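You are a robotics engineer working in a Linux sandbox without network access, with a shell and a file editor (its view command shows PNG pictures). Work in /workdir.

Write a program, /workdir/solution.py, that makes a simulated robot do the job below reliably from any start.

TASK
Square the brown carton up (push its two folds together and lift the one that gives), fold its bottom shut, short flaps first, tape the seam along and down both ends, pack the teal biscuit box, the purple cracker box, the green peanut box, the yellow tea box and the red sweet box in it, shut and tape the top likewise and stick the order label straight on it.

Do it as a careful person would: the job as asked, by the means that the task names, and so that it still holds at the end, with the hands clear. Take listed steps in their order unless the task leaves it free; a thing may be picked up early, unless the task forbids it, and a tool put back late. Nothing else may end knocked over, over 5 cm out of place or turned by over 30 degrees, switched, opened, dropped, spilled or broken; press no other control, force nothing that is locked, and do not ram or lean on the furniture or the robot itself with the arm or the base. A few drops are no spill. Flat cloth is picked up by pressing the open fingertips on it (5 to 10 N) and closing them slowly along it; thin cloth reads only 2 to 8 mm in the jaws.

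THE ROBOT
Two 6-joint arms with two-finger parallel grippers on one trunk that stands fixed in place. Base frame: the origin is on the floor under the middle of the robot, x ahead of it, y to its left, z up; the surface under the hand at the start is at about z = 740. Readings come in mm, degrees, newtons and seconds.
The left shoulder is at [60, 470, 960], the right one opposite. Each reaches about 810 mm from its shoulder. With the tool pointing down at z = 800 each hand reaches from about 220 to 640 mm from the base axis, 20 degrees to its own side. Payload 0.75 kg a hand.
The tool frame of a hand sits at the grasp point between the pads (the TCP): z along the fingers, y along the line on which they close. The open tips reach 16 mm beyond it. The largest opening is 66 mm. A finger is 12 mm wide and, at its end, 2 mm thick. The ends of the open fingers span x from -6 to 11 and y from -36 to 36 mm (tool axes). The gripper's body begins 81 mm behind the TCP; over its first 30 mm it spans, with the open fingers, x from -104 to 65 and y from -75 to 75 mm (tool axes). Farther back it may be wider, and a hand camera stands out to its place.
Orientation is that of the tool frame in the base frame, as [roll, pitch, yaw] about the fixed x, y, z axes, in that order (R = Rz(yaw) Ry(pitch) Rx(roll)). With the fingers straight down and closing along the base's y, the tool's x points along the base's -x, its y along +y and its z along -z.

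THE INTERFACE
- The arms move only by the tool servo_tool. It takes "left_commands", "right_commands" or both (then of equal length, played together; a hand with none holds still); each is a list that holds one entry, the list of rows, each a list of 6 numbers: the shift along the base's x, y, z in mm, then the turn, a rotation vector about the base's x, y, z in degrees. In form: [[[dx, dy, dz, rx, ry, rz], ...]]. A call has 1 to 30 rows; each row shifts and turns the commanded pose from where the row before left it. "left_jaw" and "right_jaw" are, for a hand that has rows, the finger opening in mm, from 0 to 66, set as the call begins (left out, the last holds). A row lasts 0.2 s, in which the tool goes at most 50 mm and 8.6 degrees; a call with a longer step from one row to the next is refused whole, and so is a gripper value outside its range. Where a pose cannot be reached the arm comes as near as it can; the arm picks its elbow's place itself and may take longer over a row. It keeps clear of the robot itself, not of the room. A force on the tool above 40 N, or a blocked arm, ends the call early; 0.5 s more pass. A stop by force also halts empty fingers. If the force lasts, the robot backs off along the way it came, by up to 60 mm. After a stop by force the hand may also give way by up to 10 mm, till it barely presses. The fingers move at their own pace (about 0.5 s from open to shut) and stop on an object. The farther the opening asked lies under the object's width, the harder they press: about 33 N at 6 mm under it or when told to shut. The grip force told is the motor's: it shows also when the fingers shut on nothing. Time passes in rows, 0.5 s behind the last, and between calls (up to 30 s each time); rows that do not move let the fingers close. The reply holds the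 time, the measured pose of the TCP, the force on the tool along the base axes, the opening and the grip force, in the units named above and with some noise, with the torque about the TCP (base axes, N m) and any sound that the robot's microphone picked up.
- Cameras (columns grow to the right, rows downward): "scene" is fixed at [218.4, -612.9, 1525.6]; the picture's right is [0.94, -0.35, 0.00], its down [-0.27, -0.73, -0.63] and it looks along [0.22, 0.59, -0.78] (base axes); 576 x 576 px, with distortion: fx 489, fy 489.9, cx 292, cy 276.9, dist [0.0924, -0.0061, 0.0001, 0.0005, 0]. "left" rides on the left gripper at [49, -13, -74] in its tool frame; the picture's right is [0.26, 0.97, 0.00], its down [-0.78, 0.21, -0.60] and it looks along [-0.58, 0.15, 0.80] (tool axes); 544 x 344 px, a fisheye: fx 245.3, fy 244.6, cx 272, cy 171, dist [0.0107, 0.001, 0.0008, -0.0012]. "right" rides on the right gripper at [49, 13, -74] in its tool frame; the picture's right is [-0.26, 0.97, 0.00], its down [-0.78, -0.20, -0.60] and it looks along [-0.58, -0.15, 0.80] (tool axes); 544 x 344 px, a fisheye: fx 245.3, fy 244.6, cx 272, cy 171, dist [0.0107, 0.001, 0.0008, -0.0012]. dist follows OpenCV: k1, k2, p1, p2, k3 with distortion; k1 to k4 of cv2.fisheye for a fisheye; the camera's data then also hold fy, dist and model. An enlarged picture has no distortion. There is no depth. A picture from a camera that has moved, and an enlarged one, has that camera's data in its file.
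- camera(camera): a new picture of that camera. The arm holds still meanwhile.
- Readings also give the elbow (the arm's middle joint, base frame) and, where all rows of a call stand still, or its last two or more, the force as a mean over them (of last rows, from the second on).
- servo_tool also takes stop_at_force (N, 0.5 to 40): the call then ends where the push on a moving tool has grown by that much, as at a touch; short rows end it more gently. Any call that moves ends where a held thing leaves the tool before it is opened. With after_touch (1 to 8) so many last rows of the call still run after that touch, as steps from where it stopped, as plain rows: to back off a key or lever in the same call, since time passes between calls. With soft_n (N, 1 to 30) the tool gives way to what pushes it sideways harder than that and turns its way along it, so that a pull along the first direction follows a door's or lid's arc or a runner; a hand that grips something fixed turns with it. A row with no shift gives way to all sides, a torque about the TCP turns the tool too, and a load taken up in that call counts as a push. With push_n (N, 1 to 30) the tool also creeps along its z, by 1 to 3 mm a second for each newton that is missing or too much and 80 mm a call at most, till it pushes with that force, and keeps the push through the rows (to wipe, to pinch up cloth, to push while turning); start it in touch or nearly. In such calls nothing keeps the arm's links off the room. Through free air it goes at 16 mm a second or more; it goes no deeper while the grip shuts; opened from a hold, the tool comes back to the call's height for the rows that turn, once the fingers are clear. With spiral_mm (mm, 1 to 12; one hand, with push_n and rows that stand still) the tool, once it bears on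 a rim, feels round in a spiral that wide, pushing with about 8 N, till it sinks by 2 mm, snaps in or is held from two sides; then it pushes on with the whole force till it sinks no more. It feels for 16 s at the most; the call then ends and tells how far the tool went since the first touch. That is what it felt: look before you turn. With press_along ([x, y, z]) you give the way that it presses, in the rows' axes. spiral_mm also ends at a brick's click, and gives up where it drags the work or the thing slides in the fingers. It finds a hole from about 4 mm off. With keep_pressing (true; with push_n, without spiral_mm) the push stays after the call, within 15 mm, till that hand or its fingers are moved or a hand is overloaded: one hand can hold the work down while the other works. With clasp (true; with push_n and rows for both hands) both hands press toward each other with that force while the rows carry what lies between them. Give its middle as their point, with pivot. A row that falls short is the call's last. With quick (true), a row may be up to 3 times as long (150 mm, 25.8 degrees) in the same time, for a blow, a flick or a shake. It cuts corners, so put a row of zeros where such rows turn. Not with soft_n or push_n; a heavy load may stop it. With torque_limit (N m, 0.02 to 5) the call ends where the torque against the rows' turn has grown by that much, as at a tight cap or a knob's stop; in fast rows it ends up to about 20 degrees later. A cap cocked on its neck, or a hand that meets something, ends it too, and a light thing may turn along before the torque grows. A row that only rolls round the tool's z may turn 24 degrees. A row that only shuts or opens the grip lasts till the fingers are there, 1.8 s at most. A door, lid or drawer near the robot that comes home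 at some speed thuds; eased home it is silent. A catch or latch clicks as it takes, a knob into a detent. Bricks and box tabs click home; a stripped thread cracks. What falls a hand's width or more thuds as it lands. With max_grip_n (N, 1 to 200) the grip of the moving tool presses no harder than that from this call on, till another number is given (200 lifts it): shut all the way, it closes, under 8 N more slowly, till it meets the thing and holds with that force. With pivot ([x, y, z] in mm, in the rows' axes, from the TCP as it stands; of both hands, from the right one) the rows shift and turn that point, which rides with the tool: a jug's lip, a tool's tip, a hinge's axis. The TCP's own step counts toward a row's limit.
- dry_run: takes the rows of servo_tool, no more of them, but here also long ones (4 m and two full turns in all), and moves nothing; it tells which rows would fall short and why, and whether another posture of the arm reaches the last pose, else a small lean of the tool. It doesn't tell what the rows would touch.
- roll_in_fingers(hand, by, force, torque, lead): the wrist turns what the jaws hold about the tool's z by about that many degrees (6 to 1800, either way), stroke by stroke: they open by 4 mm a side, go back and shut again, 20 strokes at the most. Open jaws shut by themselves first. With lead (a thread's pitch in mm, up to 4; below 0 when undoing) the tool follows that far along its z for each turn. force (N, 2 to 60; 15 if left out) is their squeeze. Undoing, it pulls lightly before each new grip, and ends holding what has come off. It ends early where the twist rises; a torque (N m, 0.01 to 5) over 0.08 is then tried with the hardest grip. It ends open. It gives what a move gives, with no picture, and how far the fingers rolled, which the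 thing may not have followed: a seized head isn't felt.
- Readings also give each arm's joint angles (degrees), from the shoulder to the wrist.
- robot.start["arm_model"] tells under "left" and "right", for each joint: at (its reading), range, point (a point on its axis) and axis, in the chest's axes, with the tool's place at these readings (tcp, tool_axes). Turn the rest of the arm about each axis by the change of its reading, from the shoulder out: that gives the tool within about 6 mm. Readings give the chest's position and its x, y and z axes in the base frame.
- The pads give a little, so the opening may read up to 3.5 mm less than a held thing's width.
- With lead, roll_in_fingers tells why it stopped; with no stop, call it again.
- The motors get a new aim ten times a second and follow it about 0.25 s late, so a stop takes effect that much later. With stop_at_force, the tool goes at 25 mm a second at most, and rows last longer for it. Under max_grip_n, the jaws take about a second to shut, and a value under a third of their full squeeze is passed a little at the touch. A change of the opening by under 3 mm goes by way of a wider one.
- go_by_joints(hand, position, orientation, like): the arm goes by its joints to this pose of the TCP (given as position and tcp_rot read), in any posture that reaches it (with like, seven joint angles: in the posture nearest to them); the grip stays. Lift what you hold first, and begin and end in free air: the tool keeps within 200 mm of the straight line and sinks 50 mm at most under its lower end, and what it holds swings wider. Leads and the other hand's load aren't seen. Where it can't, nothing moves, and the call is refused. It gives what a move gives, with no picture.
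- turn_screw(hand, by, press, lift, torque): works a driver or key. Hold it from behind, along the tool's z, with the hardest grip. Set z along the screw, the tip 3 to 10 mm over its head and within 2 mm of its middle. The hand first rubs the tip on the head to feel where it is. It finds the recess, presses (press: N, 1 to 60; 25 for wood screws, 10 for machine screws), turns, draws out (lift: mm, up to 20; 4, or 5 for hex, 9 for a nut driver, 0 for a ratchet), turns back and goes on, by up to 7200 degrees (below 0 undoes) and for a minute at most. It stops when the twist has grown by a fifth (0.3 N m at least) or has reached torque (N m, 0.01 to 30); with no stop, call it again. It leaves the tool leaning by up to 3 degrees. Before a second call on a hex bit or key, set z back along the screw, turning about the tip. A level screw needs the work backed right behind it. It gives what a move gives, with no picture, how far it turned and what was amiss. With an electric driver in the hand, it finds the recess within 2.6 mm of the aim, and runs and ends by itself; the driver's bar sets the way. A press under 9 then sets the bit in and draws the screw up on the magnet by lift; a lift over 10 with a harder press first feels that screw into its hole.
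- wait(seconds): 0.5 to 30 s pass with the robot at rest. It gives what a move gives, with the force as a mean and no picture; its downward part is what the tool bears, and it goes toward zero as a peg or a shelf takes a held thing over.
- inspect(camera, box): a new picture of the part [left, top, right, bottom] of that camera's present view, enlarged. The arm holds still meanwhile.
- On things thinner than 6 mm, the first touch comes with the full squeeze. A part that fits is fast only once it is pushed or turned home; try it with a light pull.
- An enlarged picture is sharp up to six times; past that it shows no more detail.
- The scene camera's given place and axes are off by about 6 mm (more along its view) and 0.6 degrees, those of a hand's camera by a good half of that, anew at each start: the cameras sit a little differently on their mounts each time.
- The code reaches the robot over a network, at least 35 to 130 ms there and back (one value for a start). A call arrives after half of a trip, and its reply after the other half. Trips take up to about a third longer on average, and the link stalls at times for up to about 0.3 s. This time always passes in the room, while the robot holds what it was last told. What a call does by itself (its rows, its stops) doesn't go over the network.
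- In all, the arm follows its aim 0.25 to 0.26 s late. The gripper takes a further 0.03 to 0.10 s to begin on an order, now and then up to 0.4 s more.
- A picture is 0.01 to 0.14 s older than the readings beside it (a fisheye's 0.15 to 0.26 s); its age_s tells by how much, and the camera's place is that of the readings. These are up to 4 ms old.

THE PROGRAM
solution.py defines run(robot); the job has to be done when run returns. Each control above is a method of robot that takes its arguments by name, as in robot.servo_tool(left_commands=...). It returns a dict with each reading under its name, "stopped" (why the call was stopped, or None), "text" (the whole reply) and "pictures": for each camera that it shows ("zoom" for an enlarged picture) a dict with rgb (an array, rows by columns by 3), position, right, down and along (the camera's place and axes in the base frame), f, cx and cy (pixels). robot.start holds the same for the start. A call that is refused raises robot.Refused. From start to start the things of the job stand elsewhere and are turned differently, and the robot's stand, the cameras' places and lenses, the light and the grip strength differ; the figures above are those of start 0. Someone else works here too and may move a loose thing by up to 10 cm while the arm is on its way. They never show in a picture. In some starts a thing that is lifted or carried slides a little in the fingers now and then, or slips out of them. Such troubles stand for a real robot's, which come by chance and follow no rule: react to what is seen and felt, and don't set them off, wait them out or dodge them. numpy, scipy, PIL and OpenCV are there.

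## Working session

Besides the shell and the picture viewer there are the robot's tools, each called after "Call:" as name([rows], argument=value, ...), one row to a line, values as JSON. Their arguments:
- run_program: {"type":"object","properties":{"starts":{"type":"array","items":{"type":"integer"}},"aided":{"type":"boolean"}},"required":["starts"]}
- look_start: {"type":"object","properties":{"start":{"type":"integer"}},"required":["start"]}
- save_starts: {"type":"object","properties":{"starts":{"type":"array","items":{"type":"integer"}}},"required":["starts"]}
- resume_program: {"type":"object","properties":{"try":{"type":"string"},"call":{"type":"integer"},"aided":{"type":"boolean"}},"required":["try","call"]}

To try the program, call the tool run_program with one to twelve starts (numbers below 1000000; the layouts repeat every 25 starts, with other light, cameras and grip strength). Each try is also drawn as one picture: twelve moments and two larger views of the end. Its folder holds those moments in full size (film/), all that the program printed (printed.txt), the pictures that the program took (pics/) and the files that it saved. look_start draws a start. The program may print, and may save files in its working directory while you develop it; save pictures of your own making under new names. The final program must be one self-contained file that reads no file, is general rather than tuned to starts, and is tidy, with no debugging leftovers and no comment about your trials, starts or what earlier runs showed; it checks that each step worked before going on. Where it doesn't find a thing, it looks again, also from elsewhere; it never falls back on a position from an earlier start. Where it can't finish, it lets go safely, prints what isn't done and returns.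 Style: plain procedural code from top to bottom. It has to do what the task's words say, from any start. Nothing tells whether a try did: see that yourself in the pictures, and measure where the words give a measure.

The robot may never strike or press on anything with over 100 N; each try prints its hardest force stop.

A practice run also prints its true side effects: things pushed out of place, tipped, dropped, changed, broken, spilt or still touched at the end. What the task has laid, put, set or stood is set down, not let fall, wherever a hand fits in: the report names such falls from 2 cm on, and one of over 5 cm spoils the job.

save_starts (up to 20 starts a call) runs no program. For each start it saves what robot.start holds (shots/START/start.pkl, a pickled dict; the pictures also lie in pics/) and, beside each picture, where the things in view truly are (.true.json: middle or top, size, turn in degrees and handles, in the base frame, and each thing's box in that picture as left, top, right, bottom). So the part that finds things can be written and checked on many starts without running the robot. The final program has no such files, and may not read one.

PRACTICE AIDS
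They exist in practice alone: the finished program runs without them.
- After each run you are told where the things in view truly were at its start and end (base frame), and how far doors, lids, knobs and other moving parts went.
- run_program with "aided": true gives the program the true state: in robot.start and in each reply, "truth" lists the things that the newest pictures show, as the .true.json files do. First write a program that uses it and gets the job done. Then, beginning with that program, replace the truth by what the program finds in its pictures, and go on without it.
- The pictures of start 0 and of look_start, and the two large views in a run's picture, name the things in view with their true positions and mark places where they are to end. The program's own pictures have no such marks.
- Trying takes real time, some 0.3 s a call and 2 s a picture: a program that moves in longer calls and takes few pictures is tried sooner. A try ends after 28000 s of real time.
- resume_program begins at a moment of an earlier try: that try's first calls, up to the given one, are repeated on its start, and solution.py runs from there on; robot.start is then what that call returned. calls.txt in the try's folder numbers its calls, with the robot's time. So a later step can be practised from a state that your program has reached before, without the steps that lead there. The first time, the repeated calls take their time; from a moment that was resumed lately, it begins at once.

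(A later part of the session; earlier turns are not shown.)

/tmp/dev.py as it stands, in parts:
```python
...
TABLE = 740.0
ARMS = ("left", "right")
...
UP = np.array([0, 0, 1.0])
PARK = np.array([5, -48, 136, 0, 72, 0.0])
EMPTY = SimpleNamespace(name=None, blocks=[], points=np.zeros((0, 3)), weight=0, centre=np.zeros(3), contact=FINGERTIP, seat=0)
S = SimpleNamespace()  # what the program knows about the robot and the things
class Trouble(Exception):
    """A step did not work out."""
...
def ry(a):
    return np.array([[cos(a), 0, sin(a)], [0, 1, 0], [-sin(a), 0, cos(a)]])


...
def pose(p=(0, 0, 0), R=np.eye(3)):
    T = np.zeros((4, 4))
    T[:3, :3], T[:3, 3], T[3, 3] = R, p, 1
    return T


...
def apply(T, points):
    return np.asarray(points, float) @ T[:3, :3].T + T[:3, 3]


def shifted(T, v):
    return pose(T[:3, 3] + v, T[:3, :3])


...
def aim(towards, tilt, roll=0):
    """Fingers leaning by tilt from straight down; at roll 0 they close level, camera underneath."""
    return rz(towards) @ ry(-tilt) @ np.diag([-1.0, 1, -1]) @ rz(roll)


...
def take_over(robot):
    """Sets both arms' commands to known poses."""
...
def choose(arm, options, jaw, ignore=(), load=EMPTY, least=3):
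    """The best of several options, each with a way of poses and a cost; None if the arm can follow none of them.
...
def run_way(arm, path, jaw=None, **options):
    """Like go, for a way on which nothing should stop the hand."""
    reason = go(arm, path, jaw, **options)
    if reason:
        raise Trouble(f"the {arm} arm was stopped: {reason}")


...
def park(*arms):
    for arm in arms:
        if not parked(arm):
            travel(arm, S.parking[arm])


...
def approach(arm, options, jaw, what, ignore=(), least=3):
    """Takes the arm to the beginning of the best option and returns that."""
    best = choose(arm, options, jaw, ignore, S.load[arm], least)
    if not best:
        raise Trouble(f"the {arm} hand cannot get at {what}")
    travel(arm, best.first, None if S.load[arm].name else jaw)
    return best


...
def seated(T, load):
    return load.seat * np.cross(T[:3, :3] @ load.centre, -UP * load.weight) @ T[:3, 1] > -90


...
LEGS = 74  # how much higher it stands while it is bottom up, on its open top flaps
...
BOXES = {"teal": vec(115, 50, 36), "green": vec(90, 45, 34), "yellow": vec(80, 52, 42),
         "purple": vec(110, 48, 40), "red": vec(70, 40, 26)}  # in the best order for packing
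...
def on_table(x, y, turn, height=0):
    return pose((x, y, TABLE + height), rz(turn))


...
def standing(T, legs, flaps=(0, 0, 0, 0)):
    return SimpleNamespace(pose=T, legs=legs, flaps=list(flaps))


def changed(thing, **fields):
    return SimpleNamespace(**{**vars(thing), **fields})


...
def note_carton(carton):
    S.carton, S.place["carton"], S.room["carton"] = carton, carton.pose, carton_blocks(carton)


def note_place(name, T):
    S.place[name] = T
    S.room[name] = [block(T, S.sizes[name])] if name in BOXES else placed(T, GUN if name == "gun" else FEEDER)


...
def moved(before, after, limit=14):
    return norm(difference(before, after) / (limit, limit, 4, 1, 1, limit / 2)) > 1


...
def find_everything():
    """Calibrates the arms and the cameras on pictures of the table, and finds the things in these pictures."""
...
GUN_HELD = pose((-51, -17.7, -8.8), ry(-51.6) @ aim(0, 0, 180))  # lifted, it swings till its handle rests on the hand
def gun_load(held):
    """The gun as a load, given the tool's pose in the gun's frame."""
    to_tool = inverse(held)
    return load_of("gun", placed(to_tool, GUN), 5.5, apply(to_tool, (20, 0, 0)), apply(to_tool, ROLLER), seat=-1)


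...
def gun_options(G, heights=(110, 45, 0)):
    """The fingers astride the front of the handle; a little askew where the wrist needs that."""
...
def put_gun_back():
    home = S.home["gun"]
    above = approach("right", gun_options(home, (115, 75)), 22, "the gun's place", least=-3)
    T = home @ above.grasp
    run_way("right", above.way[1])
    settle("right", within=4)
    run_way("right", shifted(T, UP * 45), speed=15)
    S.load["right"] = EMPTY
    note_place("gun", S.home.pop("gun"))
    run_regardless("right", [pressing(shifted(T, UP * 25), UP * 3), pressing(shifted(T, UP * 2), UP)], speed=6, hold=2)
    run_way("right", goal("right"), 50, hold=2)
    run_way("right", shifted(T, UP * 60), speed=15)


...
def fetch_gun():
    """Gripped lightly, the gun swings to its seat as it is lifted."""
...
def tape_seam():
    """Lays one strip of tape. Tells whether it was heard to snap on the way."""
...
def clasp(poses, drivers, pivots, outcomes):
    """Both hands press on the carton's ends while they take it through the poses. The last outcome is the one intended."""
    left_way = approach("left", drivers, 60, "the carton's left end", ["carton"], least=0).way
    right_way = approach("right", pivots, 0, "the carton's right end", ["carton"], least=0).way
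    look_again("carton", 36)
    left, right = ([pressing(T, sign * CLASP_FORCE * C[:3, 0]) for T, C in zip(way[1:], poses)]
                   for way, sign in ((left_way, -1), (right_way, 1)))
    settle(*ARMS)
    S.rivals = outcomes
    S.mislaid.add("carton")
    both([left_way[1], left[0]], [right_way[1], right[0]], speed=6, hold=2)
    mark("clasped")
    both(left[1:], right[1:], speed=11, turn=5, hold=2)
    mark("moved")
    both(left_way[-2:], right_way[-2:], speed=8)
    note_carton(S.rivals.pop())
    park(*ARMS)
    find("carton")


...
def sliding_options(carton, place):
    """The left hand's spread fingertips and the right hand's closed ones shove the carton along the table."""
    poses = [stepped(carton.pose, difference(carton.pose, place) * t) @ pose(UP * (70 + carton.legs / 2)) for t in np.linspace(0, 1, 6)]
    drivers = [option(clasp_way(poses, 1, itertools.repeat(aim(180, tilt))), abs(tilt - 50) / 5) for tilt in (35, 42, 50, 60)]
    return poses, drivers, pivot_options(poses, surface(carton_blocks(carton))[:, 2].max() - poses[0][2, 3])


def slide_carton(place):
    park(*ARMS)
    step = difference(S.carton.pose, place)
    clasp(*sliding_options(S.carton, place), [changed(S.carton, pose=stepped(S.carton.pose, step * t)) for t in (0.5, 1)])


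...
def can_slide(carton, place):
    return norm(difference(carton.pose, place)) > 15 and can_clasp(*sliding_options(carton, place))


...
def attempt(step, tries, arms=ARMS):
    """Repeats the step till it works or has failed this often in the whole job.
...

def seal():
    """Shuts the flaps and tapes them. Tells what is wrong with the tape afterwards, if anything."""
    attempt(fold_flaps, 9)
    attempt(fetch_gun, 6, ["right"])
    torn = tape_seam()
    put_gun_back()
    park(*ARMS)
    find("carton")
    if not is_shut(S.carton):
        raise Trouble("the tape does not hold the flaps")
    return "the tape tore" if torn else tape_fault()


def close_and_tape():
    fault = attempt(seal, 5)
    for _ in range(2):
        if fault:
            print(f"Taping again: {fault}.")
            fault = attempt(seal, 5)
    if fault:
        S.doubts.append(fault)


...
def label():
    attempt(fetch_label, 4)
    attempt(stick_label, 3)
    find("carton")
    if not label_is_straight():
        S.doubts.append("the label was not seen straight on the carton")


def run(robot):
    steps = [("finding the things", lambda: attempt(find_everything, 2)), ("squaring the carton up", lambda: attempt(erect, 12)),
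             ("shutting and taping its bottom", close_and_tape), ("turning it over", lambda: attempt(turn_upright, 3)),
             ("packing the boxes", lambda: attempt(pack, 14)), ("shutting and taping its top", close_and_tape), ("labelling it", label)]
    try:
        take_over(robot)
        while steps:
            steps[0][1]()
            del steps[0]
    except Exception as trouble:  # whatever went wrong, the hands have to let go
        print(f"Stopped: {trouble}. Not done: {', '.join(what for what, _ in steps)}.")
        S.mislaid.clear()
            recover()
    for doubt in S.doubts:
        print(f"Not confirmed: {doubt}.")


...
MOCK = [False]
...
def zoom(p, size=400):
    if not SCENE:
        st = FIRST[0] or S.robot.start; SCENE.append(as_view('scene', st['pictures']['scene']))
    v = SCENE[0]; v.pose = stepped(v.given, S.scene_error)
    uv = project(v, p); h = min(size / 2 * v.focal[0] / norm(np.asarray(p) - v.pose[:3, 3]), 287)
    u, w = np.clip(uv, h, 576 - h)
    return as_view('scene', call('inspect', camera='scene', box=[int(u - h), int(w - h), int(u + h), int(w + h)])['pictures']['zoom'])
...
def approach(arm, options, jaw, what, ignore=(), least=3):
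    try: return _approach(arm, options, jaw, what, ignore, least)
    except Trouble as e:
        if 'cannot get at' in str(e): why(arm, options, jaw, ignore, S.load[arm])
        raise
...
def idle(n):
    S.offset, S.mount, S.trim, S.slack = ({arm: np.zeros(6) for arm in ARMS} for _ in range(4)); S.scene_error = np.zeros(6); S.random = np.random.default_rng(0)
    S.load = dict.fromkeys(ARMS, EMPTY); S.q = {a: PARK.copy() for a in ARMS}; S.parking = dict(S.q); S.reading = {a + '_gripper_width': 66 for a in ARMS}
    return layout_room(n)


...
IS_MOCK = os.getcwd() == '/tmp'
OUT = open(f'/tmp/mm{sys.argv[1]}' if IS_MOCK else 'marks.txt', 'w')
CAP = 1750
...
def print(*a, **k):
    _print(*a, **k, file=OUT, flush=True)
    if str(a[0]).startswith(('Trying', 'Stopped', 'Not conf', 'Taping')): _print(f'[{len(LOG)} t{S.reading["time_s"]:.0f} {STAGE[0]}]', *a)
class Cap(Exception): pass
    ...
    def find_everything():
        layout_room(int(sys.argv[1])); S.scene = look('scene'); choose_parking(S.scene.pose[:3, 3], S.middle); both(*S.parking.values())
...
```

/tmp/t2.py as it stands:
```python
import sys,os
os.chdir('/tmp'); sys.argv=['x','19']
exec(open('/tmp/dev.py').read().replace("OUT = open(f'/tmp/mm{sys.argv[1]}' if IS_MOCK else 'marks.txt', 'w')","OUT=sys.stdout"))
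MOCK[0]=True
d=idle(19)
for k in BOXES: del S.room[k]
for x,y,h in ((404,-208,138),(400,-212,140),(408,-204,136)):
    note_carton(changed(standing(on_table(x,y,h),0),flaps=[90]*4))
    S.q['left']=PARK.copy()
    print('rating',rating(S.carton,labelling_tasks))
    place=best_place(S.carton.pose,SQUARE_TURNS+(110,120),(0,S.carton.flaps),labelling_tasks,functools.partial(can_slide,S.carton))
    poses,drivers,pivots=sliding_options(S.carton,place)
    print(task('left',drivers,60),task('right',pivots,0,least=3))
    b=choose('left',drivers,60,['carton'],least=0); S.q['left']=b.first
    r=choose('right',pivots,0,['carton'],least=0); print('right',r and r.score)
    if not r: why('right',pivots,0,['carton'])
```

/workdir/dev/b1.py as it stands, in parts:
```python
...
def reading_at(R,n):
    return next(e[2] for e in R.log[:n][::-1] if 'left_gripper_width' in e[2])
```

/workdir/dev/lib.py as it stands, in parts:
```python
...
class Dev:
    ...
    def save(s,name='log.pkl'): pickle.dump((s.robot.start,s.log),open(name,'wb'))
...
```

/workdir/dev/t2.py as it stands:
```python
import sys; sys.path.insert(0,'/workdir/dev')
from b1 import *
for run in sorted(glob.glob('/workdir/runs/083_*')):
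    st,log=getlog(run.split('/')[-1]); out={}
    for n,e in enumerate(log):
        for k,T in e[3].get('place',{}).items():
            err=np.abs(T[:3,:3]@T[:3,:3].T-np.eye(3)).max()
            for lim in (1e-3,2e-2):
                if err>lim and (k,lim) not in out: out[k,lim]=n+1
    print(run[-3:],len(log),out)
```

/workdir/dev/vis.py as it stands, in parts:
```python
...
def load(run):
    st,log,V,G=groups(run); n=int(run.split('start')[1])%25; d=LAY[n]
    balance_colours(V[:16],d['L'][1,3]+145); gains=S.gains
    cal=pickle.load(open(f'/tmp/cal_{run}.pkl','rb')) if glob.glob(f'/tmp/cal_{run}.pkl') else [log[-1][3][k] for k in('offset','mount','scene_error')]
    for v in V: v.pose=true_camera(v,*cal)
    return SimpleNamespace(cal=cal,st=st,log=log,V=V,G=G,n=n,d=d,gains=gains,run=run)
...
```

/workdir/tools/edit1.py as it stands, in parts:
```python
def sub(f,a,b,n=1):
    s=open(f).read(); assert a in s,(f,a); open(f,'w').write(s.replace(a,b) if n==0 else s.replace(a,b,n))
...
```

View /tmp/m216.png

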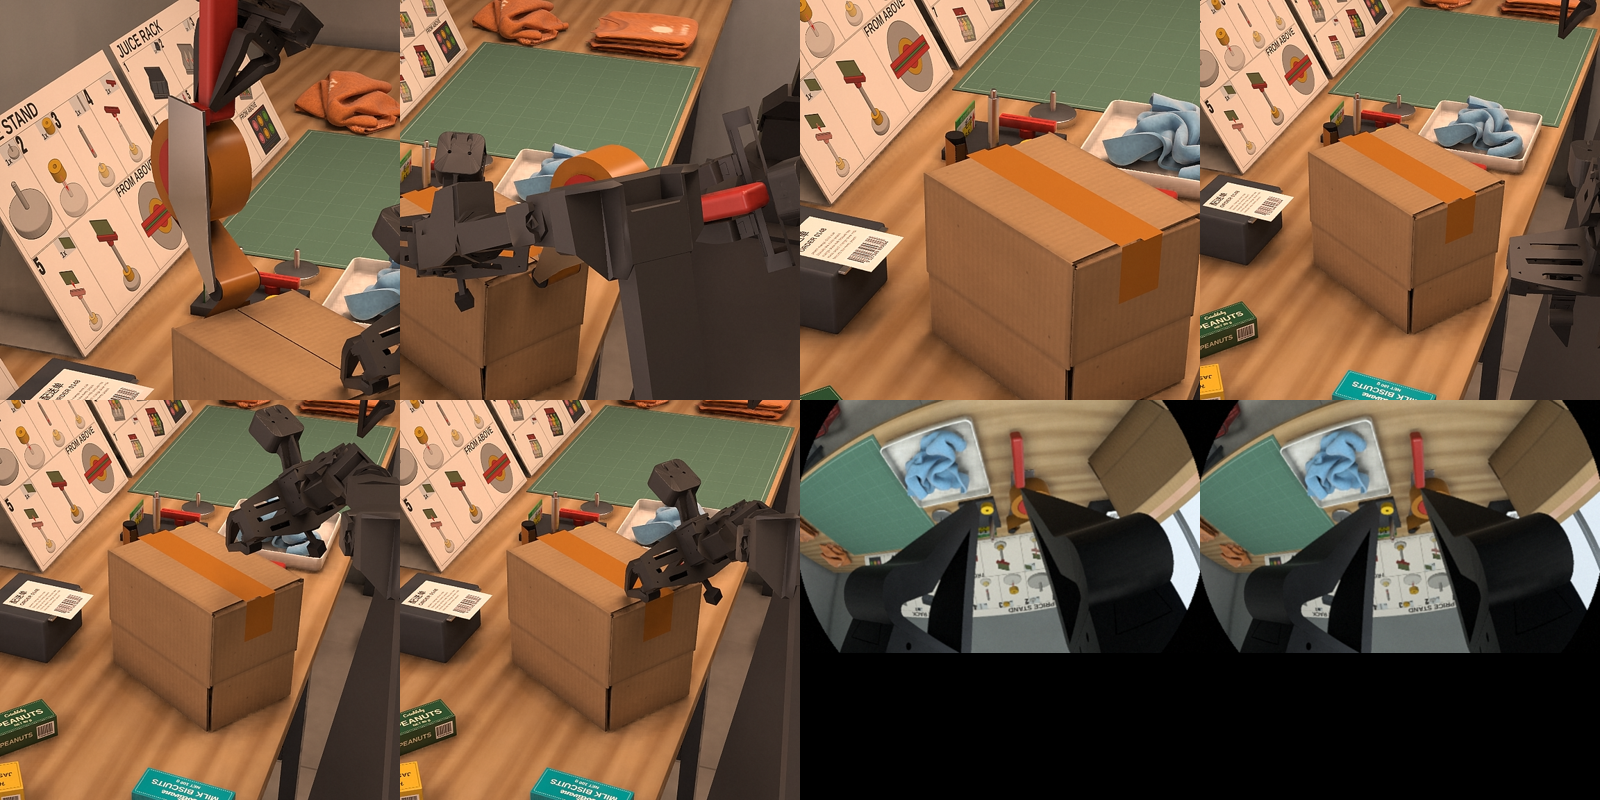

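```bash
cd /workdir; sed -n 190,228p runs/085_start216/calls.txt | awk '{printf "%s:%s:%s ",$1,$2,substr($4,1,3)}'; echo; sed -i 's/d=idle(19)/d=idle(19); S.reading["time_s"]=0/' /tmp/t2.py; python3 /tmp/t2.py; grep -n "^def move" -A62 src/10_robot.py; grep -n "failures" src/*.py
```

```text
190:342.1:cam 191:343.5:ser 192:344.2:ser 193:345.6:ser 194:347.8:ser 195:349.4:ser 196:353.6:ser 197:355.8:ser 198:360.6:ser 199:367.2:ser 200:371.2:ser 201:371.3:ins 202:372.4:wai 203:372.4:cam 204:373.4:ser 205:374.3:ser 206:375.7:ser 207:378.1:ser 208:382.9:ser 209:384.6:ser 210:388.7:ser 211:390.6:ser 212:396.3:ser 213:397.7:ser 214:399.7:ser 215:400.9:ser 216:402.9:ser 217:406.3:ser 218:411.5:ser 219:412.3:go_ 220:413.1:go_ 221:413.2:ins 222:414.3:wai 223:414.4:cam 224:414.8:ins 225:415.9:wai 226:416.0:cam 227:420.1:ser 228:420.2:ins 
rating -inf
== best_place [] call 0 t 0 cpu 1
   -> [415.  90.] 90
25.928388303517103 23.018056567698824
right 12.4293133132701
rating -inf
== best_place [] call 0 t 0 cpu 7
   -> [415.  90.] 90
25.877908161257785 23.03496545801995
right 12.446156938401526
rating -inf
== best_place [] call 0 t 0 cpu 14
   -> [415.  90.] 90
26.03217235790602 23.000112615972856
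right 17.67372311642861
138:def move(left=None, right=None, speed=36, turn=7, jaws=None, hold=0, patience=2, **limits):
139-    """Runs the arms through their waypoints together. Tells why it was stopped, if it was.
140-
141-    In an outstretched arm with a heavy load the joints' friction may read as a large force, so that arm goes on more slowly.
142-    """
143-    paths = {arm: path if isinstance(path, list) else [path] for arm, path in zip(ARMS, (left, right)) if path is not None}
144-    plan = rows_for(paths, speed, turn)
145-    plan += [{arm: (np.zeros(6), *plan[-1][arm][1:]) for arm in paths}] * hold
146-    while batch := plan[:30]:
147-        arguments = {arm + "_commands": [[row[arm][0].tolist() for row in batch]] for arm in paths}
148-        arguments.update({arm + "_jaw": float(width) for arm, width in (jaws or {}).items()})
149-        for arm in paths:
150-            S.command[arm], S.slack[arm], S.trim[arm], S.q[arm], S.force[arm] = batch[-1][arm][1:]
151-        reply = call("servo_tool", **arguments, **limits)
152-        short = re.search(r"row (\d+):.*short by ([\d.]+) mm", reply["text"])
153-        if reply["stopped"] or short and float(short[2]) > 10:
154-            for arm in paths:
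155-                restart_from_reading(arm)
156-            forced = re.search(r"row (\d+).*force on the tool", reply["stopped"] or "")
157-            if forced and patience and all(S.load[arm].weight > HEAVY and S.q[arm][2] < 58 for arm in paths):
158-                rest = {arm: [row[arm][-2:] for row in plan[int(forced[1]) - 1:]] for arm in paths}
159-                return move(**rest, speed=speed / 2, turn=turn / 2, jaws=jaws, patience=patience - 1, **limits)
160-            return reply["stopped"] or "out of reach"
161-        done = int(short[1]) if short else len(batch)
162-        for arm in paths:
163-            S.command[arm], S.slack[arm], S.trim[arm], S.q[arm], S.force[arm] = batch[done - 1][arm][1:]
164-        plan = plan[done:]
165-    return None
166-
167-
168-def go(arm, path, jaw=None, **options):
169-    return move(**{arm: path}, jaws=None if jaw is None else {arm: jaw}, **options)
170-
171-
172-def settle(*arms, within=2.0):
173-    """Trims the commands till the hands, in free air, truly are where they were sent."""
174-    for _ in range(4):
175-        off = [arm for arm in arms if norm(where(arm)[:3, 3] - goal(arm)[:3, 3]) > within]
176-        if not off:
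177-            return
178-        for arm in off:
179-            reached = nearest(arm, where(arm), S.q[arm])
180-            error = S.q[arm] - (read_joints(arm) + S.offset[arm] if reached is None or abs(reached[4]) < 15 else reached)
181-            error[np.abs(error) < (0.08, 0.08, 0.1, 0.25, 0.25, 0.4)] = 0
182-            reverses = error * S.slack[arm] < 0
183-            S.trim[arm] = S.trim[arm] + error * np.where(reverses, 0.5, 1)
184-            S.slack[arm] = np.where(error == 0, S.slack[arm], np.sign(error))
185-        move(**{arm: pressing(S.q[arm], S.force[arm]) for arm in off})
src/10_robot.py:65:    S.packed, S.doubts, S.failures, S.random = [], [], collections.Counter(), np.random.default_rng(0)
src/90_run.py:47:            S.failures[step] += 1
src/90_run.py:51:            if S.failures[step] >= tries or stuck == 3:
```

```bash
cd /workdir/src; python3 - <<'E'
exec(open('/workdir/tools/edit1.py').read())
sub('15_room.py','''    """Takes the arm to the beginning of the best option and returns that."""
    best = choose(arm, options, jaw, ignore, S.load[arm], least)
    if not best:
        raise''','''    """Takes the arm to the beginning of the best option and returns that. After each failure a little less room has to do."""
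    best = choose(arm, options, jaw, ignore, S.load[arm], least - min(5 * S.failures[what], 15))
    if not best:
        S.failures[what] += 1
        raise''')
sub('70_tape.py','''    home = S.home["gun"]
    above = approach("right", gun_options(home, (115, 75)), 22, "the gun's place", least=-3)
''','''    """The gun comes down nose first, so the hand begins the higher the lower that hangs."""
    home = S.home["gun"]
    sag = max(0, TABLE + 10 - apply(gun_options(home, (75,))[0].way[0], S.load["right"].points)[:, 2].min())
    above = approach("right", gun_options(home, (115 + sag, 75 + sag)), 22, "the gun's place", least=-3)
''')
sub('75_flip.py','''"the carton's right end", ["carton"], least=0)''','''"the carton's right end", ["carton", "left"], least=0)''')
sub('90_run.py','''def seal():''','''def stow_gun():
    """If the gun has slipped out of the fingers on the way to its place, it is fetched from where it lies."""
    if "gun" in S.home and not S.load["right"].name and moved(S.home["gun"], S.place["gun"], 36):
        fetch_gun()
    if S.load["right"].name:
        put_gun_back()
    park(*ARMS)


def seal():''')
sub('90_run.py','''    torn = tape_seam()
    put_gun_back()
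    park(*ARMS)
''','''    torn = tape_seam()
    attempt(stow_gun, 6)
''')
E
cd ..; python3 tools/build.py exp/full.py; cp solution.py /tmp/dev.py; python3 tools/clean.py
cat > /tmp/t3.py <<'E'
import sys,os
os.chdir('/tmp'); sys.argv=['x','16']
exec(open('/tmp/dev.py').read().replace("OUT = open(f'/tmp/mm{sys.argv[1]}' if IS_MOCK else 'marks.txt', 'w')","OUT=sys.stdout"))
MOCK[0]=True
for n in (20,16,3,9):
    d=idle(n); G=d['G']
    c=standing(on_table(392,-84,144),0); note_carton(changed(c,flaps=[90]*4))
    for k in BOXES: del S.room[k]
    del S.room['gun']
    for name,held in (('seat',GUN_HELD),*((f'b{b}',pose((-51,-17.7,-8.8),ry(-b)@aim(0,0,180))) for b in (56,60,65,75))):
        L=gun_load(held); sag = max(0, TABLE + 10 - apply(gun_options(G, (75,))[0].way[0], L.points)[:, 2].min())
        b=choose('right',gun_options(G,(115+sag,75+sag)),22,(),L,-3); print(n,name,round(sag),b and round(b.score), b and b.cost, seated(b.way[0],L))
E
python3 /tmp/t3.py; for s in 209 210 212 213 215 217 218 221 222; do echo == $s $(tail -n1 runs/085_start$s/calls.txt); cat runs/085_start$s/printed.txt | cut -c1-150; done
```

```text
unused globals {'run'}
S attrs odd {}
2800 lines; longest 147 ; prints 4 ; mark 0
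20 seat 0 22 5.5 True
20 b56 7 19 5.5 True
20 b60 20 19 5.5 True
20 b65 34 20 5.5 True
20 b75 60 20 5.5 True
16 seat 0 15 5.5 True
16 b56 7 15 2.5 True
16 b60 20 16 2.5 True
16 b65 34 17 2.5 True
16 b75 60 18 2.5 True
3 seat 0 27 0.0 True
3 b56 7 22 0.0 True
3 b60 20 22 0.0 True
3 b65 34 22 0.0 True
3 b75 60 22 0.0 True
9 seat 0 28 0.0 True
9 b56 7 22 0.0 True
9 b60 20 22 0.0 True
9 b65 34 22 0.0 True
9 b75 60 22 0.0 True
== 209 617 1146.3 s inspect
== 210 648 1091.4 s camera
== 212 988 1665.2 s inspect
Taping again: no tape was seen down an end.
Trying again: the left arm was stopped: stopped in row 4 (left hand): the held thing left the tool; the commanded pose is now the measured one.
Trying again: the fingers did not get astride a short flap.
Trying again: the fingers did not get astride a short flap.
Trying again: the fingers did not get astride a short flap.
Trying again: the fingers did not get astride a short flap.
== 213 775 1344.8 s camera
Trying again: the carton lifted without opening.
== 215 661 1115.3 s camera
== 217 702 1223.2 s inspect
== 218 814 1426.4 s camera
Trying again: the yellow box slipped in the fingers.
== 221 879 1547.9 s inspect
Trying again: the right arm was stopped: stopped in row 9 (right hand): the held thing left the tool; the commanded pose is now the measured one.
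Trying again: the roller did not get on to the carton's top.
Trying again: the right hand cannot get at the seam.
Trying again: the green box slipped in the fingers.
== 222 648 1141.7 s inspect
Trying again: the yellow box is not where it was.
```

```bash
cd /workdir; python3 - <<'E'
from PIL import Image, ImageDraw
import glob,re
im=Image.new('RGB',(1500,1500))
for k,s in enumerate((209,210,212,213,215,217,218,221,222)):
    f=sorted(glob.glob(f'runs/085_start{s}/pics/*zoom.png'),key=lambda p:int(re.findall(r'(\d+)_zoom',p)[0]))[-1]
    a=Image.open(f).convert('RGB'); a=a.resize((500,500)); ImageDraw.Draw(a).text((5,5),str(s),fill='yellow'); im.paste(a,(k%3*500,k//3*500))
im.save('/tmp/ends.png')
E
grep -n "def short_flap_options" -B3 -A75 src/60_flaps.py
```

```text
20-    return [shifted(way[0], UP * 45), shifted(way[0], UP * 10), *way]
21-
22-
23:def short_flap_options(carton, side):
24-    return [option(short_flap_way(carton, side, tilt, across), abs(tilt - 24) / 4) for tilt, across in ((18, -20), (24, -30), (30, -40))]
25-
26-
27-def fold_short_flap(side):
28-    """The card springs back, so the flap is squeezed far past shut and held there for a while."""
29-    if S.blocked:
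30-        bend_out(NEAR if S.blocked % 2 else FAR)
31-    *way, astride, low, squeeze = close_in("right", "carton", short_flap_options(S.carton, side), 66, "a short flap").way
32-    S.rivals = [with_flaps(S.carton, {side: angle}) for angle in (0, 45)]
33-    S.blocked += 1
34-    run_way("right", way[1], speed=15)
35-    settle("right")
36-    run_way("right", [pressing(T, -UP * force) for T, force in zip(way[2:], (3, 7, 7, 7, 7, 6, 5, 4, 4))]
37-            + [pressing(astride, -UP * 5)], speed=8, turn=4)
38-    mark("astride")
39-    run_way("right", pressing(low, -UP * 5), 50, speed=8)
40-    mark("low")
41-    if (where("right") - low)[2, 3] > 14:
42-        raise Trouble("the fingers did not get astride a short flap")
43-    run_regardless("right", squeeze, 22, speed=4, hold=3, max_grip_n=15)
44-    mark("squeezed")
45-    call("wait", seconds=10)
46-    run_way("right", [low, astride], 50, speed=8, max_grip_n=200)
47-    run_way("right", [shifted(astride, UP * 50), shifted(astride, UP * 130)], 66, speed=20)
48-    note_carton(with_flaps(S.carton, {side: 90}))
49-    mark("left")
50-    find("carton")
51-    if S.carton.flaps[side]:
52-        S.blocked = 0
53-
54-
55-def long_flap_way(carton, side, angles, steepest, skew):
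56-    """The undersides of the spread fingers lie across the flap's edge."""
57-    way = []
58-    for angle in angles:
59-        tilt = min(steepest, 134 - angle) if side == NEAR else 60
60-        edge = edge_of(carton, side, angle, 10 if side == NEAR else -10) - carton.pose[:3, 1] * CARD / 2 * (1 if side == NEAR else -1)
61-        way.append(tip(edge, carton.pose[:3, :3] @ aim(-90, tilt) @ rotation(unit((1, 0, 0.27)) * skew), vec(13.4, 0, -4)))
62-    return [shifted(way[0], UP * 40), shifted(way[0], UP * 10), *way]
63-
64-
65-def long_flap_options(carton, side, angles=None):
66-    angles = angles or (0, 5, 10, 20, 30, 40, 50, 60, 70, *((80, 86) if side == NEAR else (76,)))
67-    return [option(long_flap_way(carton, side, angles, tilt, skew), (84 - tilt) / 4 + abs(skew) / 5)
68-            for tilt in ((84, 73, 62) if side == NEAR else (84,)) for skew in (0, -12, 12, -22, 22)]
69-
70-
71-def swing_long_flap(way):
72-    run_way("right", way[1], speed=15)
73-    settle("right")
74-    run_way("right", [pressing(way[2], -UP * 3)] + [pressing(T, -UP * 8.5) for T in way[3:]], speed=8, turn=4)
75-    mark("long")
76-
77-
78-def bend_out(side):
79-    """A long flap that leans inwards is in the way of the short ones."""
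80-    way = close_in("right", "carton", long_flap_options(S.carton, side, (4, 4, -2, -9, -17)), 36, "a long flap").way
81-    swing_long_flap(way)
82-    run_way("right", [way[-1], shifted(way[-1], UP * 50)], speed=15)
83-
84-
85-def fold_long_flap(side):
86-    way = close_in("right", "carton", long_flap_options(S.carton, side), 36, "a long flap").way
87-    S.rivals, S.jammed = [S.carton, with_flaps(S.carton, {side: SPRUNG_BACK})], side == NEAR
88-    swing_long_flap(way)
89-    if side == NEAR:
90-        call("wait", seconds=4)
91-        run_way("right", shifted(way[-2], UP * 110 + S.carton.pose[:3, 1] * 20))
92-    note_carton(with_flaps(S.carton, {NEAR: SPRUNG_BACK} if side == NEAR else {NEAR: 73, FAR: 80}))
93-
94-
95-def on_top(carton, u, v, above, towards, tilt):
96-    return carton.pose @ tip(vec(u, v, carton.legs + HEIGHT + above), aim(towards, tilt))
97-
98-
```

View /tmp/ends.png

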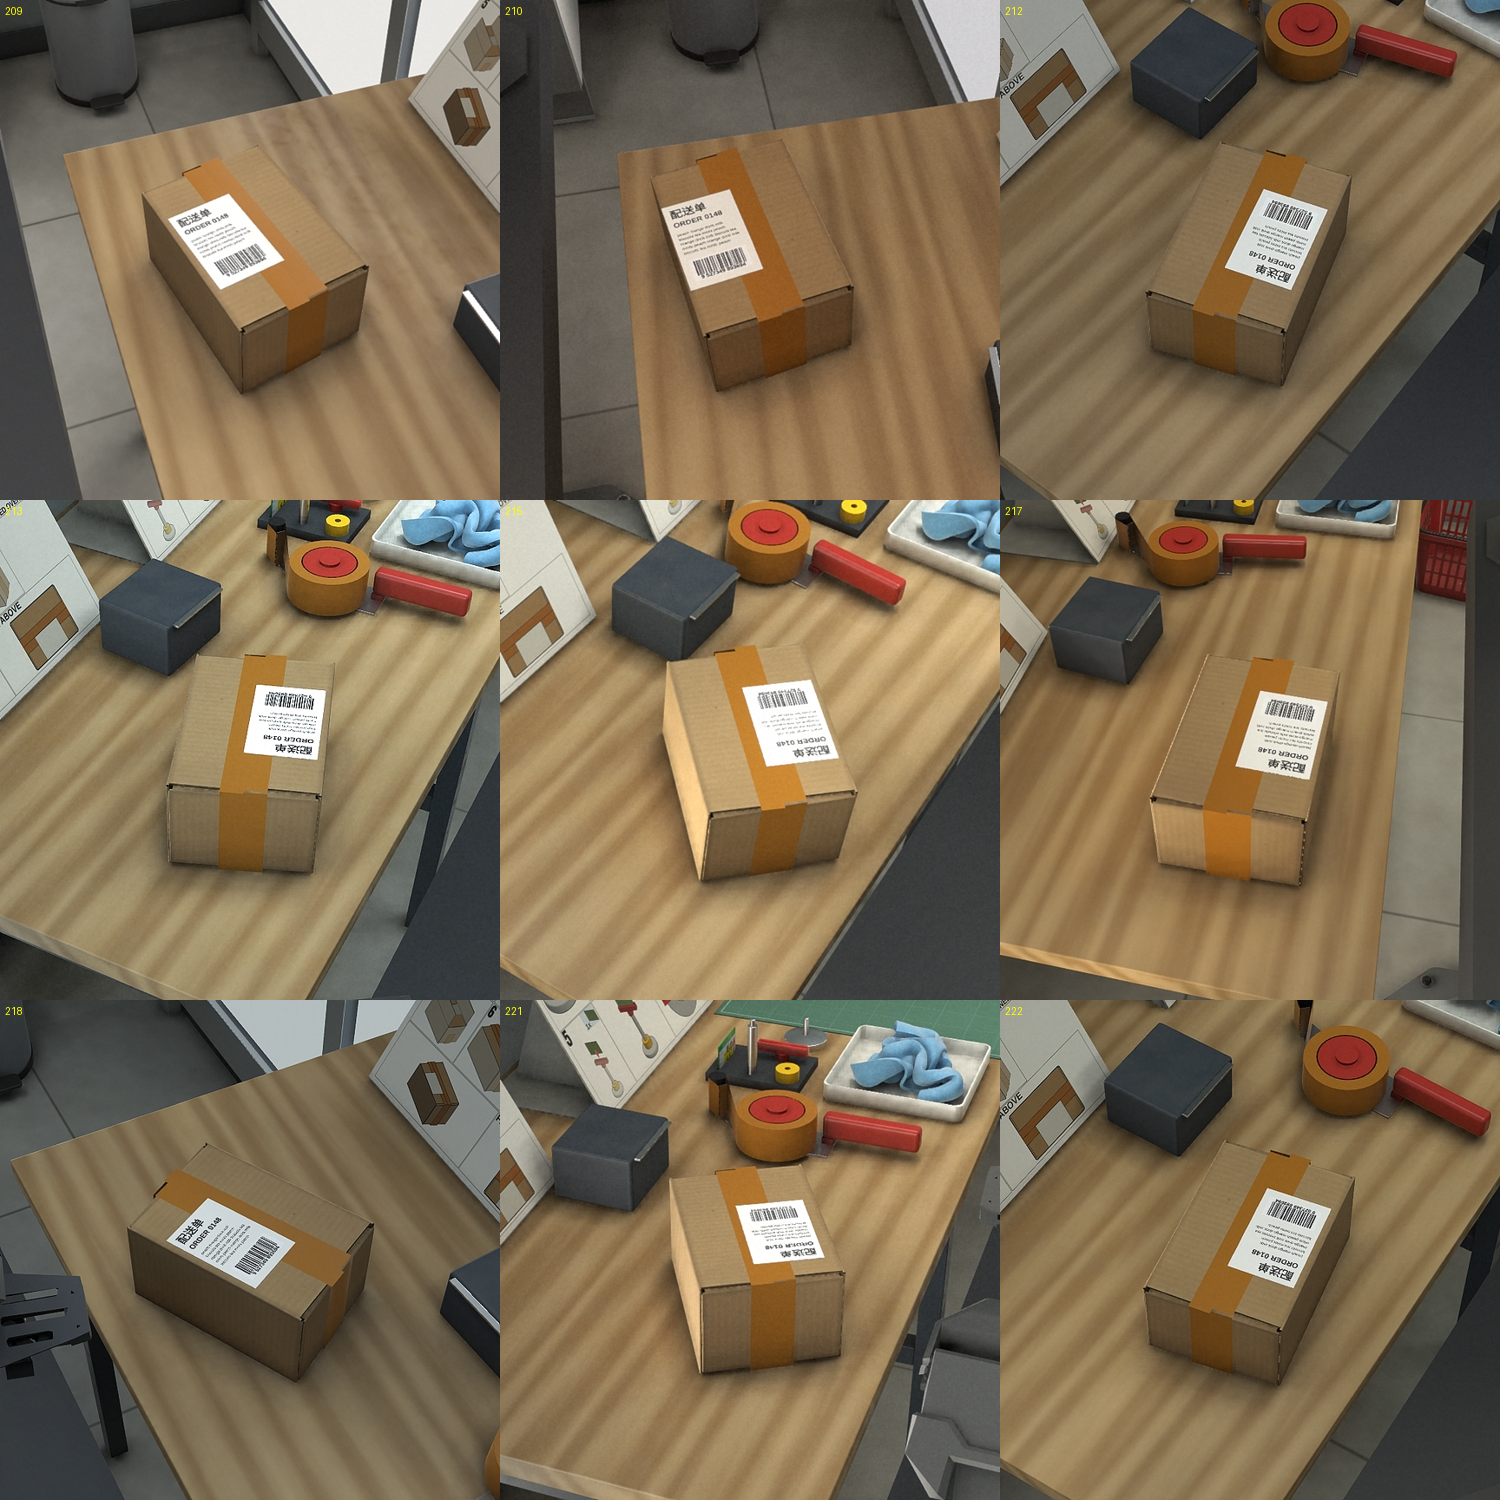

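```bash
cd /workdir/src; python3 - <<'E'
exec(open('/workdir/tools/edit1.py').read())
sub('70_tape.py','''    run_way("right", shifted(T, UP * 45), speed=15)
    S.load["right"] = EMPTY''','''    run_way("right", shifted(T, UP * (45 + sag)), speed=15)
    S.load["right"] = EMPTY''')
s=open('90_run.py').read()
for a,b in (('attempt(seal, 5)','attempt(seal, 7)'),('attempt(fold_flaps, 9)','attempt(fold_flaps, 12)'),('attempt(fetch_label, 4)','attempt(fetch_label, 7)'),('attempt(stick_label, 3)','attempt(stick_label, 5)'),('attempt(turn_upright, 3)','attempt(turn_upright, 6)'),('attempt(fetch_gun, 6,','attempt(fetch_gun, 8,')):
    assert a in s,a; s=s.replace(a,b)
open('90_run.py','w').write(s)
E
cd ..; python3 tools/build.py exp/full.py; cp solution.py /tmp/dev.py; cat tools/mockall.sh; tools/mockall.sh 19 20; tools/mres.sh 19 20; python3 tools/clean.py; cat src/85_label.py
```

```text
#!/bin/bash
# mockall.sh n n n : mock runs in the background on a copy of solution.py
cp /workdir/solution.py /tmp/sol_mock.py; rm -f /tmp/mk*
echo "$@" | tr ' ' '\n' | SOL=/tmp/sol_mock.py OMP_NUM_THREADS=1 OPENBLAS_NUM_THREADS=1 nice -n 19 xargs -P 2 -I{} sh -c 'timeout 400 python3 /workdir/tools/mock2.py {} > /tmp/mk{} 2>&1'
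-- 19: end 984.4 cpu 65 in smooth_label|  1 drag_tube 1 pull 5 put_box 1 slide_carton 
-- 20: end 873.4 cpu 56 in smooth_label|  1 drag_tube 1 pull 2 put_box 2 slide_carton 
unused globals {'run'}
S attrs odd {}
2800 lines; longest 147 ; prints 4 ; mark 0


# ---------------------------------------------------------------- labelling

PINCH, LABEL_PITCH, LABEL_ASIDE = 13, 26, 32
FREE_LENGTH = LABEL[0] - PINCH


def pinch(T, along, above, roll):
    """The fingers close one above the other, pointing along the x of this frame."""
    return T @ tip(vec(along, 0, above), aim(0, 90 - LABEL_PITCH, roll))


def peeling_options(L):
    places = ((-45, 2), (0, 2), (-2, 18), (-18, 65), (-30, 110))
    return [option([pinch(L, PINCH - LABEL[0] / 2 + along, above, roll) for along, above in places], roll=roll) for roll in (90, -90)]


def label_place(carton):
    return carton.pose @ pose((0, LABEL_ASIDE, HEIGHT))


def laying_options(carton, roll):
    """The label's hanging end touches first; the fingers then swing down round that end."""
    arc = [(LABEL[0] / 2 - math.sqrt((FREE_LENGTH - 1.5) ** 2 - min(above, 64) ** 2), above) for above in (110, 72, 64, 48, 32, 20, 12)]
    return [option([pinch(label_place(carton), *place, roll) for place in arc + [(-70, 14), (-90, 60)]])]


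def dab(carton, along, above, tilt):
    return label_place(carton) @ tip(vec(along, 0, above), aim(180, tilt))


def dabbing_options(carton):
    places = ((0, 70), (0, 0), (48, 0), (-48, 0))
    return [option([dab(carton, *place, tilt) for place in places], abs(tilt - 42) / 4, tilt=tilt) for tilt in (34, 42, 50, 58)]


def peel_label():
    best = close_in("right", "label", peeling_options(S.place["label"]), 24)
    before, at, *away = best.way
    run_way("right", before)
    settle("right")
    run_way("right", at, speed=10)
    settle("right")
    run_way("right", at, 0, hold=3)
    mark("pinched")
    run_way("right", away, speed=8)
    mark("peeled")
    if spot("label", views_near("label"), (14, 14)):
        raise Trouble("the label stayed on its feeder")
    hanging = block(inverse(at) @ shifted(S.place["label"], vec(0, 0, -30)), (100, 76, 64))
    S.load["right"], S.pinch_roll = load_of("label", [hanging], 0, np.zeros(3)), best.roll


def press_label(tilt, *spots):
    for along in spots:
        run_way("left", [dab(S.carton, along, 11, tilt), pressing(dab(S.carton, along, 0, tilt), -UP * 10)], speed=10, hold=2)
        if along != spots[-1]:
            run_way("left", dab(S.carton, along, 11, tilt), speed=15)


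def lay_label():
    """The left hand holds the label down while the right one lets go of it."""
    _, ready, *arc, out, away = close_in("right", "carton", laying_options(S.carton, S.pinch_roll), 0, least=-5).way
    run_way("right", ready)
    settle("right")
    mark("ready")
    S.load["right"] = EMPTY
    run_regardless("right", arc, speed=5, hold=2)
    mark("laid")
    press_label(approach("left", dabbing_options(S.carton), 44, "the label", ["carton", "right"]).tilt, 0)
    mark("held")
    run_way("right", shifted(arc[-1], UP * 4), 8, hold=2)
    run_way("right", out, speed=5)
    mark("out")
    run_way("right", away)
    park("right")
    run_way("left", [goal("left"), shifted(goal("left"), UP * 70)], speed=20)


def smooth_label():
    tilt = approach("left", dabbing_options(S.carton), 44, "the label", ["carton"]).tilt
    press_label(tilt, -17, -34, -50, 17, 34, 50)
    run_way("left", dab(S.carton, 50, 70, tilt))
    mark("dabbed")


def label_is_straight():
    def shows(views):
        found = fit(sights_of(views, "carton"), label_model(False), label_place(S.carton), (28, 28, 20), 7)
        return found.parts[1][0] > 0.4 and abs(wrap(turn_of(found.pose) - turn_of(S.carton.pose))) < 6

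    return shows(views_near("carton")) or shows(peer(label_place(S.carton)[:3, 3], UP))
```

```bash
cd /workdir; cp /tmp/dev.py /tmp/s2.py; cat >> /tmp/s2.py <<'E'

def run(robot):
    take_over(robot); find_everything()
    G = S.place['gun']
    note_carton(changed(standing(on_table(392,-116,148),LEGS),flaps=[90]*4))
    global put_gun_back
    real = put_gun_back; count=[0]
    def faulty():
        count[0]+=1
        if count[0]==1:
            approach("right", gun_options(G, (115, 75)), 22, "the gun's place", least=-3)
            S.robot.jaw['right']=0; S.reading['right_gripper_width']=0
            global find
            f=find
            def once(name):
                global find
                if name=='gun': note_place('gun',on_table(489,-409,-2,G[2,3]-TABLE)); find=f
                return f(name)
            find=once
            raise Trouble('the held thing left the tool')
        real()
    put_gun_back=faulty
    close_and_tape()
    print('gun', S.place['gun'][:2,3], S.home, S.failures, S.load['right'].name)
E
cp /tmp/dev.py /tmp/s3.py; cat >> /tmp/s3.py <<'E'

def run(robot):
    take_over(robot); find_everything()
    for k in BOXES: del S.room[k]
    for place in ((415,90,90),(395,70,110),(415,30,120),(435,110,100)):
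        note_carton(changed(standing(on_table(404,-208,138),0),flaps=[90]*4))
        P=on_table(*place)
        if can_slide(S.carton,P):
            poses,drivers,pivots=sliding_options(S.carton,P)
            q=S.q['left']; S.q['left']=choose('left',drivers,60,['carton'],least=0).first
            print(place,'with left arm counted:', bool(choose('right',pivots,0,['carton'],least=0))); S.q['left']=q
            slide_carton(P)
    print(S.failures)
E
(SOL=/tmp/s2.py OMP_NUM_THREADS=1 timeout 100 python3 tools/mock2.py 16 > /tmp/o16 2>&1 &  SOL=/tmp/s3.py OMP_NUM_THREADS=1 timeout 100 python3 tools/mock2.py 19 > /tmp/o19 2>&1; wait); tail -n 20 /tmp/o16; cat /tmp/mm16 | cut -c1-200 | tail -n 40; tail -n 20 /tmp/o19; cat /tmp/mm19 | cut -c1-200
```

```text
[39 t102 tape_seam] Trying again: the held thing left the tool.
[47 t117 fetch_gun] Trying again: the right hand cannot get at the gun.
mock ok, time 151 calls 63
== hold_flaps [] call 4 t 3 cpu 1
== fetch_gun [] call 9 t 14 cpu 1
   call 15 right: table -49 neighbours -12
   call 16 right: neighbours 6
== tape_seam [] call 16 t 31 cpu 1
   call 17 right: neighbours 6
   call 19 right: carton -1
   call 32 right: carton 5
Trying again: the held thing left the tool.
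== recover [] call 39 t 102 cpu 2
== fetch_gun [] call 47 t 117 cpu 2
    25: ease 35 q [  16    7  122  -55   22 -137]..[  16   24  126  -31   38 -109] table 6 neighbours 0
    24: ease 29 q [  15    6  124  -57   20 -143]..[  15   24  127  -29   35 -112] table 6 neighbours -1
    10: ease 35 q [  18    5  131 -102   22 -113]..[ 18  25 133 -54  28 -61] table 6 neighbours -2
    19: ease 23 q [  13    6  124  -51   17 -143]..[  13   23  127  -23   34 -113] table 9 neighbours -3
    26: ease 23 q [  14    6  125  -59   17 -150]..[  14   23  128  -27   33 -115] table 6 neighbours -3
    9: ease 28 q [  17    4  132 -112   19 -118]..[ 17  24 135 -54  24 -57] table 6 neighbours -4
Trying again: the right hand cannot get at the gun.
== recover [] call 47 t 117 cpu 3
== fetch_gun [] call 49 t 119 cpu 3
   call 53 right: table 6 neighbours -1
   call 54 right: table 6 neighbours -1
   call 55 right: table -50 neighbours -36
   call 56 right: neighbours -18
== put_gun_back [] call 56 t 135 cpu 3
   call 57 right: neighbours -18
   call 59 right: table -17 neighbours 5
   call 60 right: gun -3
   call 61 right: gun -3
gun [ 521.5 -368.7] {} Counter({<function stow_gun at 0x7fb704f13ec0>: 2, 'the gun': 1}) None
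mock ok, time 141 calls 47
(415, 90, 90) with left arm counted: True
== slide_carton [] call 4 t 5 cpu 1
   call 6 right: carton 3
(395, 70, 110) with left arm counted: True
== slide_carton [] call 12 t 39 cpu 2
(415, 30, 120) with left arm counted: True
== slide_carton [] call 24 t 73 cpu 3
(435, 110, 100) with left arm counted: True
== slide_carton [] call 35 t 104 cpu 4
Counter()
```

```bash
cd /workdir; cat > /tmp/t4.py <<'E'
import sys,os
os.chdir('/tmp'); part=int(sys.argv[1]); sys.argv=['x','19']
exec(open('/tmp/dev.py').read().replace("OUT = open(f'/tmp/mm{sys.argv[1]}' if IS_MOCK else 'marks.txt', 'w')","OUT=sys.stdout"))
MOCK[0]=True
d=idle(19); S.reading["time_s"]=0; S.reading['left_gripper_width']=60
for k in BOXES: del S.room[k]
note_carton(changed(standing(on_table(404,-208,138),0),flaps=[90]*4))
for x,y,h in itertools.product(((395,),(415,))[part],(-10,30,70,110,130),(80,90,100,110,120)):
    P=on_table(x,y,h); S.q['left']=PARK.copy()
    if not can_slide(S.carton,P): continue
    poses,drivers,pivots=sliding_options(S.carton,P)
    S.q['left']=choose('left',drivers,60,['carton'],least=0).first
    a=choose('right',pivots,0,['carton'],least=0); b=choose('right',pivots,0,['carton','left'],least=0)
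    print((x,y,h),a and round(a.score),b and round(b.score),end=' | ')
E
(OMP_NUM_THREADS=1 timeout 60 python3 /tmp/t4.py 0 > /tmp/p0 2>&1 & OMP_NUM_THREADS=1 timeout 60 python3 /tmp/t4.py 1 > /tmp/p1 2>&1; wait); cat /tmp/p0; echo; cat /tmp/p1; echo
```

```text
(395, -10, 80) 22 22 | (395, -10, 90) 23 23 | (395, -10, 100) 23 23 | (395, -10, 110) 23 23 | (395, -10, 120) 23 23 | (395, 30, 80) None 22 | (395, 30, 90) 22 23 | (395, 30, 100) 23 23 | (395, 30, 110) 23 23 | (395, 30, 120) 23 23 | (395, 70, 80) None 22 | (395, 70, 90) 10 23 | (395, 70, 100) 22 23 | (395, 70, 110) 23 23 | (395, 70, 120) 23 23 | (395, 110, 80) None 22 | (395, 110, 90) 7 23 | (395, 110, 100) 18 23 | (395, 110, 110) 23 23 | (395, 110, 120) 23 23 | (395, 130, 80) None 20 | (395, 130, 90) None 23 | (395, 130, 100) 17 23 | (395, 130, 110) 23 23 | (395, 130, 120) 23 23 | 
(415, -10, 80) 22 22 | (415, -10, 90) 23 23 | (415, -10, 100) 23 23 | (415, -10, 110) 23 23 | (415, -10, 120) 23 23 | (415, 30, 80) 12 22 | (415, 30, 90) 22 23 | (415, 30, 100) 23 23 | (415, 30, 110) 23 23 | (415, 30, 120) 23 23 | (415, 70, 80) None 22 | (415, 70, 90) 16 23 | (415, 70, 100) 23 23 | (415, 70, 110) 23 23 | (415, 70, 120) 23 23 | (415, 110, 80) None 20 | (415, 110, 90) None 23 | (415, 110, 100) 22 23 | (415, 110, 110) 23 23 | (415, 110, 120) 23 23 | (415, 130, 80) None 20 | (415, 130, 90) 17 23 | (415, 130, 100) 22 23 | (415, 130, 110) 23 23 | (415, 130, 120) 23 23 | 
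```

```bash
cd /workdir; python3 tools/clean.py; python3 -m py_compile solution.py && echo ok; grep -n "open(\|truth\|MOCK\|pickle\|start [0-9]\|trial" solution.py; diff /tmp/fallback_085.py solution.py; cp -r src old/src_1335
```

```text
unused globals {'run'}
S attrs odd {}
2800 lines; longest 147 ; prints 4 ; mark 0
ok
665,666c665,666
<     """Takes the arm to the beginning of the best option and returns that."""
<     best = choose(arm, options, jaw, ignore, S.load[arm], least)
---
>     """Takes the arm to the beginning of the best option and returns that. After each failure a little less room has to do."""
>     best = choose(arm, options, jaw, ignore, S.load[arm], least - min(5 * S.failures[what], 15))
667a668
>         S.failures[what] += 1
1833a1835
>     """The gun comes down nose first, so the hand begins the higher the lower that hangs."""
1835c1837,1838
<     above = approach("right", gun_options(home, (115, 75)), 22, "the gun's place", least=-3)
---
>     sag = max(0, TABLE + 10 - apply(gun_options(home, (75,))[0].way[0], S.load["right"].points)[:, 2].min())
>     above = approach("right", gun_options(home, (115 + sag, 75 + sag)), 22, "the gun's place", least=-3)
1839c1842
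<     run_way("right", shifted(T, UP * 45), speed=15)
---
>     run_way("right", shifted(T, UP * (45 + sag)), speed=15)
2032c2035
<     right_way = approach("right", pivots, 0, "the carton's right end", ["carton"], least=0).way
---
>     right_way = approach("right", pivots, 0, "the carton's right end", ["carton", "left"], least=0).way
2705a2709,2717
> def stow_gun():
>     """If the gun has slipped out of the fingers on the way to its place, it is fetched from where it lies."""
>     if "gun" in S.home and not S.load["right"].name and moved(S.home["gun"], S.place["gun"], 36):
>         fetch_gun()
>     if S.load["right"].name:
>         put_gun_back()
>     park(*ARMS)
> 
> 
2708,2709c2720,2721
<     attempt(fold_flaps, 9)
<     attempt(fetch_gun, 6, ["right"])
---
>     attempt(fold_flaps, 12)
>     attempt(fetch_gun, 8, ["right"])
2711,2712c2723
<     put_gun_back()
<     park(*ARMS)
---
>     attempt(stow_gun, 6)
2720c2731
<     fault = attempt(seal, 5)
---
>     fault = attempt(seal, 7)
2724c2735
<             fault = attempt(seal, 5)
---
>             fault = attempt(seal, 7)
2767,2768c2778,2779
<     attempt(fetch_label, 4)
<     attempt(stick_label, 3)
---
>     attempt(fetch_label, 7)
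>     attempt(stick_label, 5)
2776c2787
<              ("shutting and taping its bottom", close_and_tape), ("turning it over", lambda: attempt(turn_upright, 3)),
---
>              ("shutting and taping its bottom", close_and_tape), ("turning it over", lambda: attempt(turn_upright, 6)),
```

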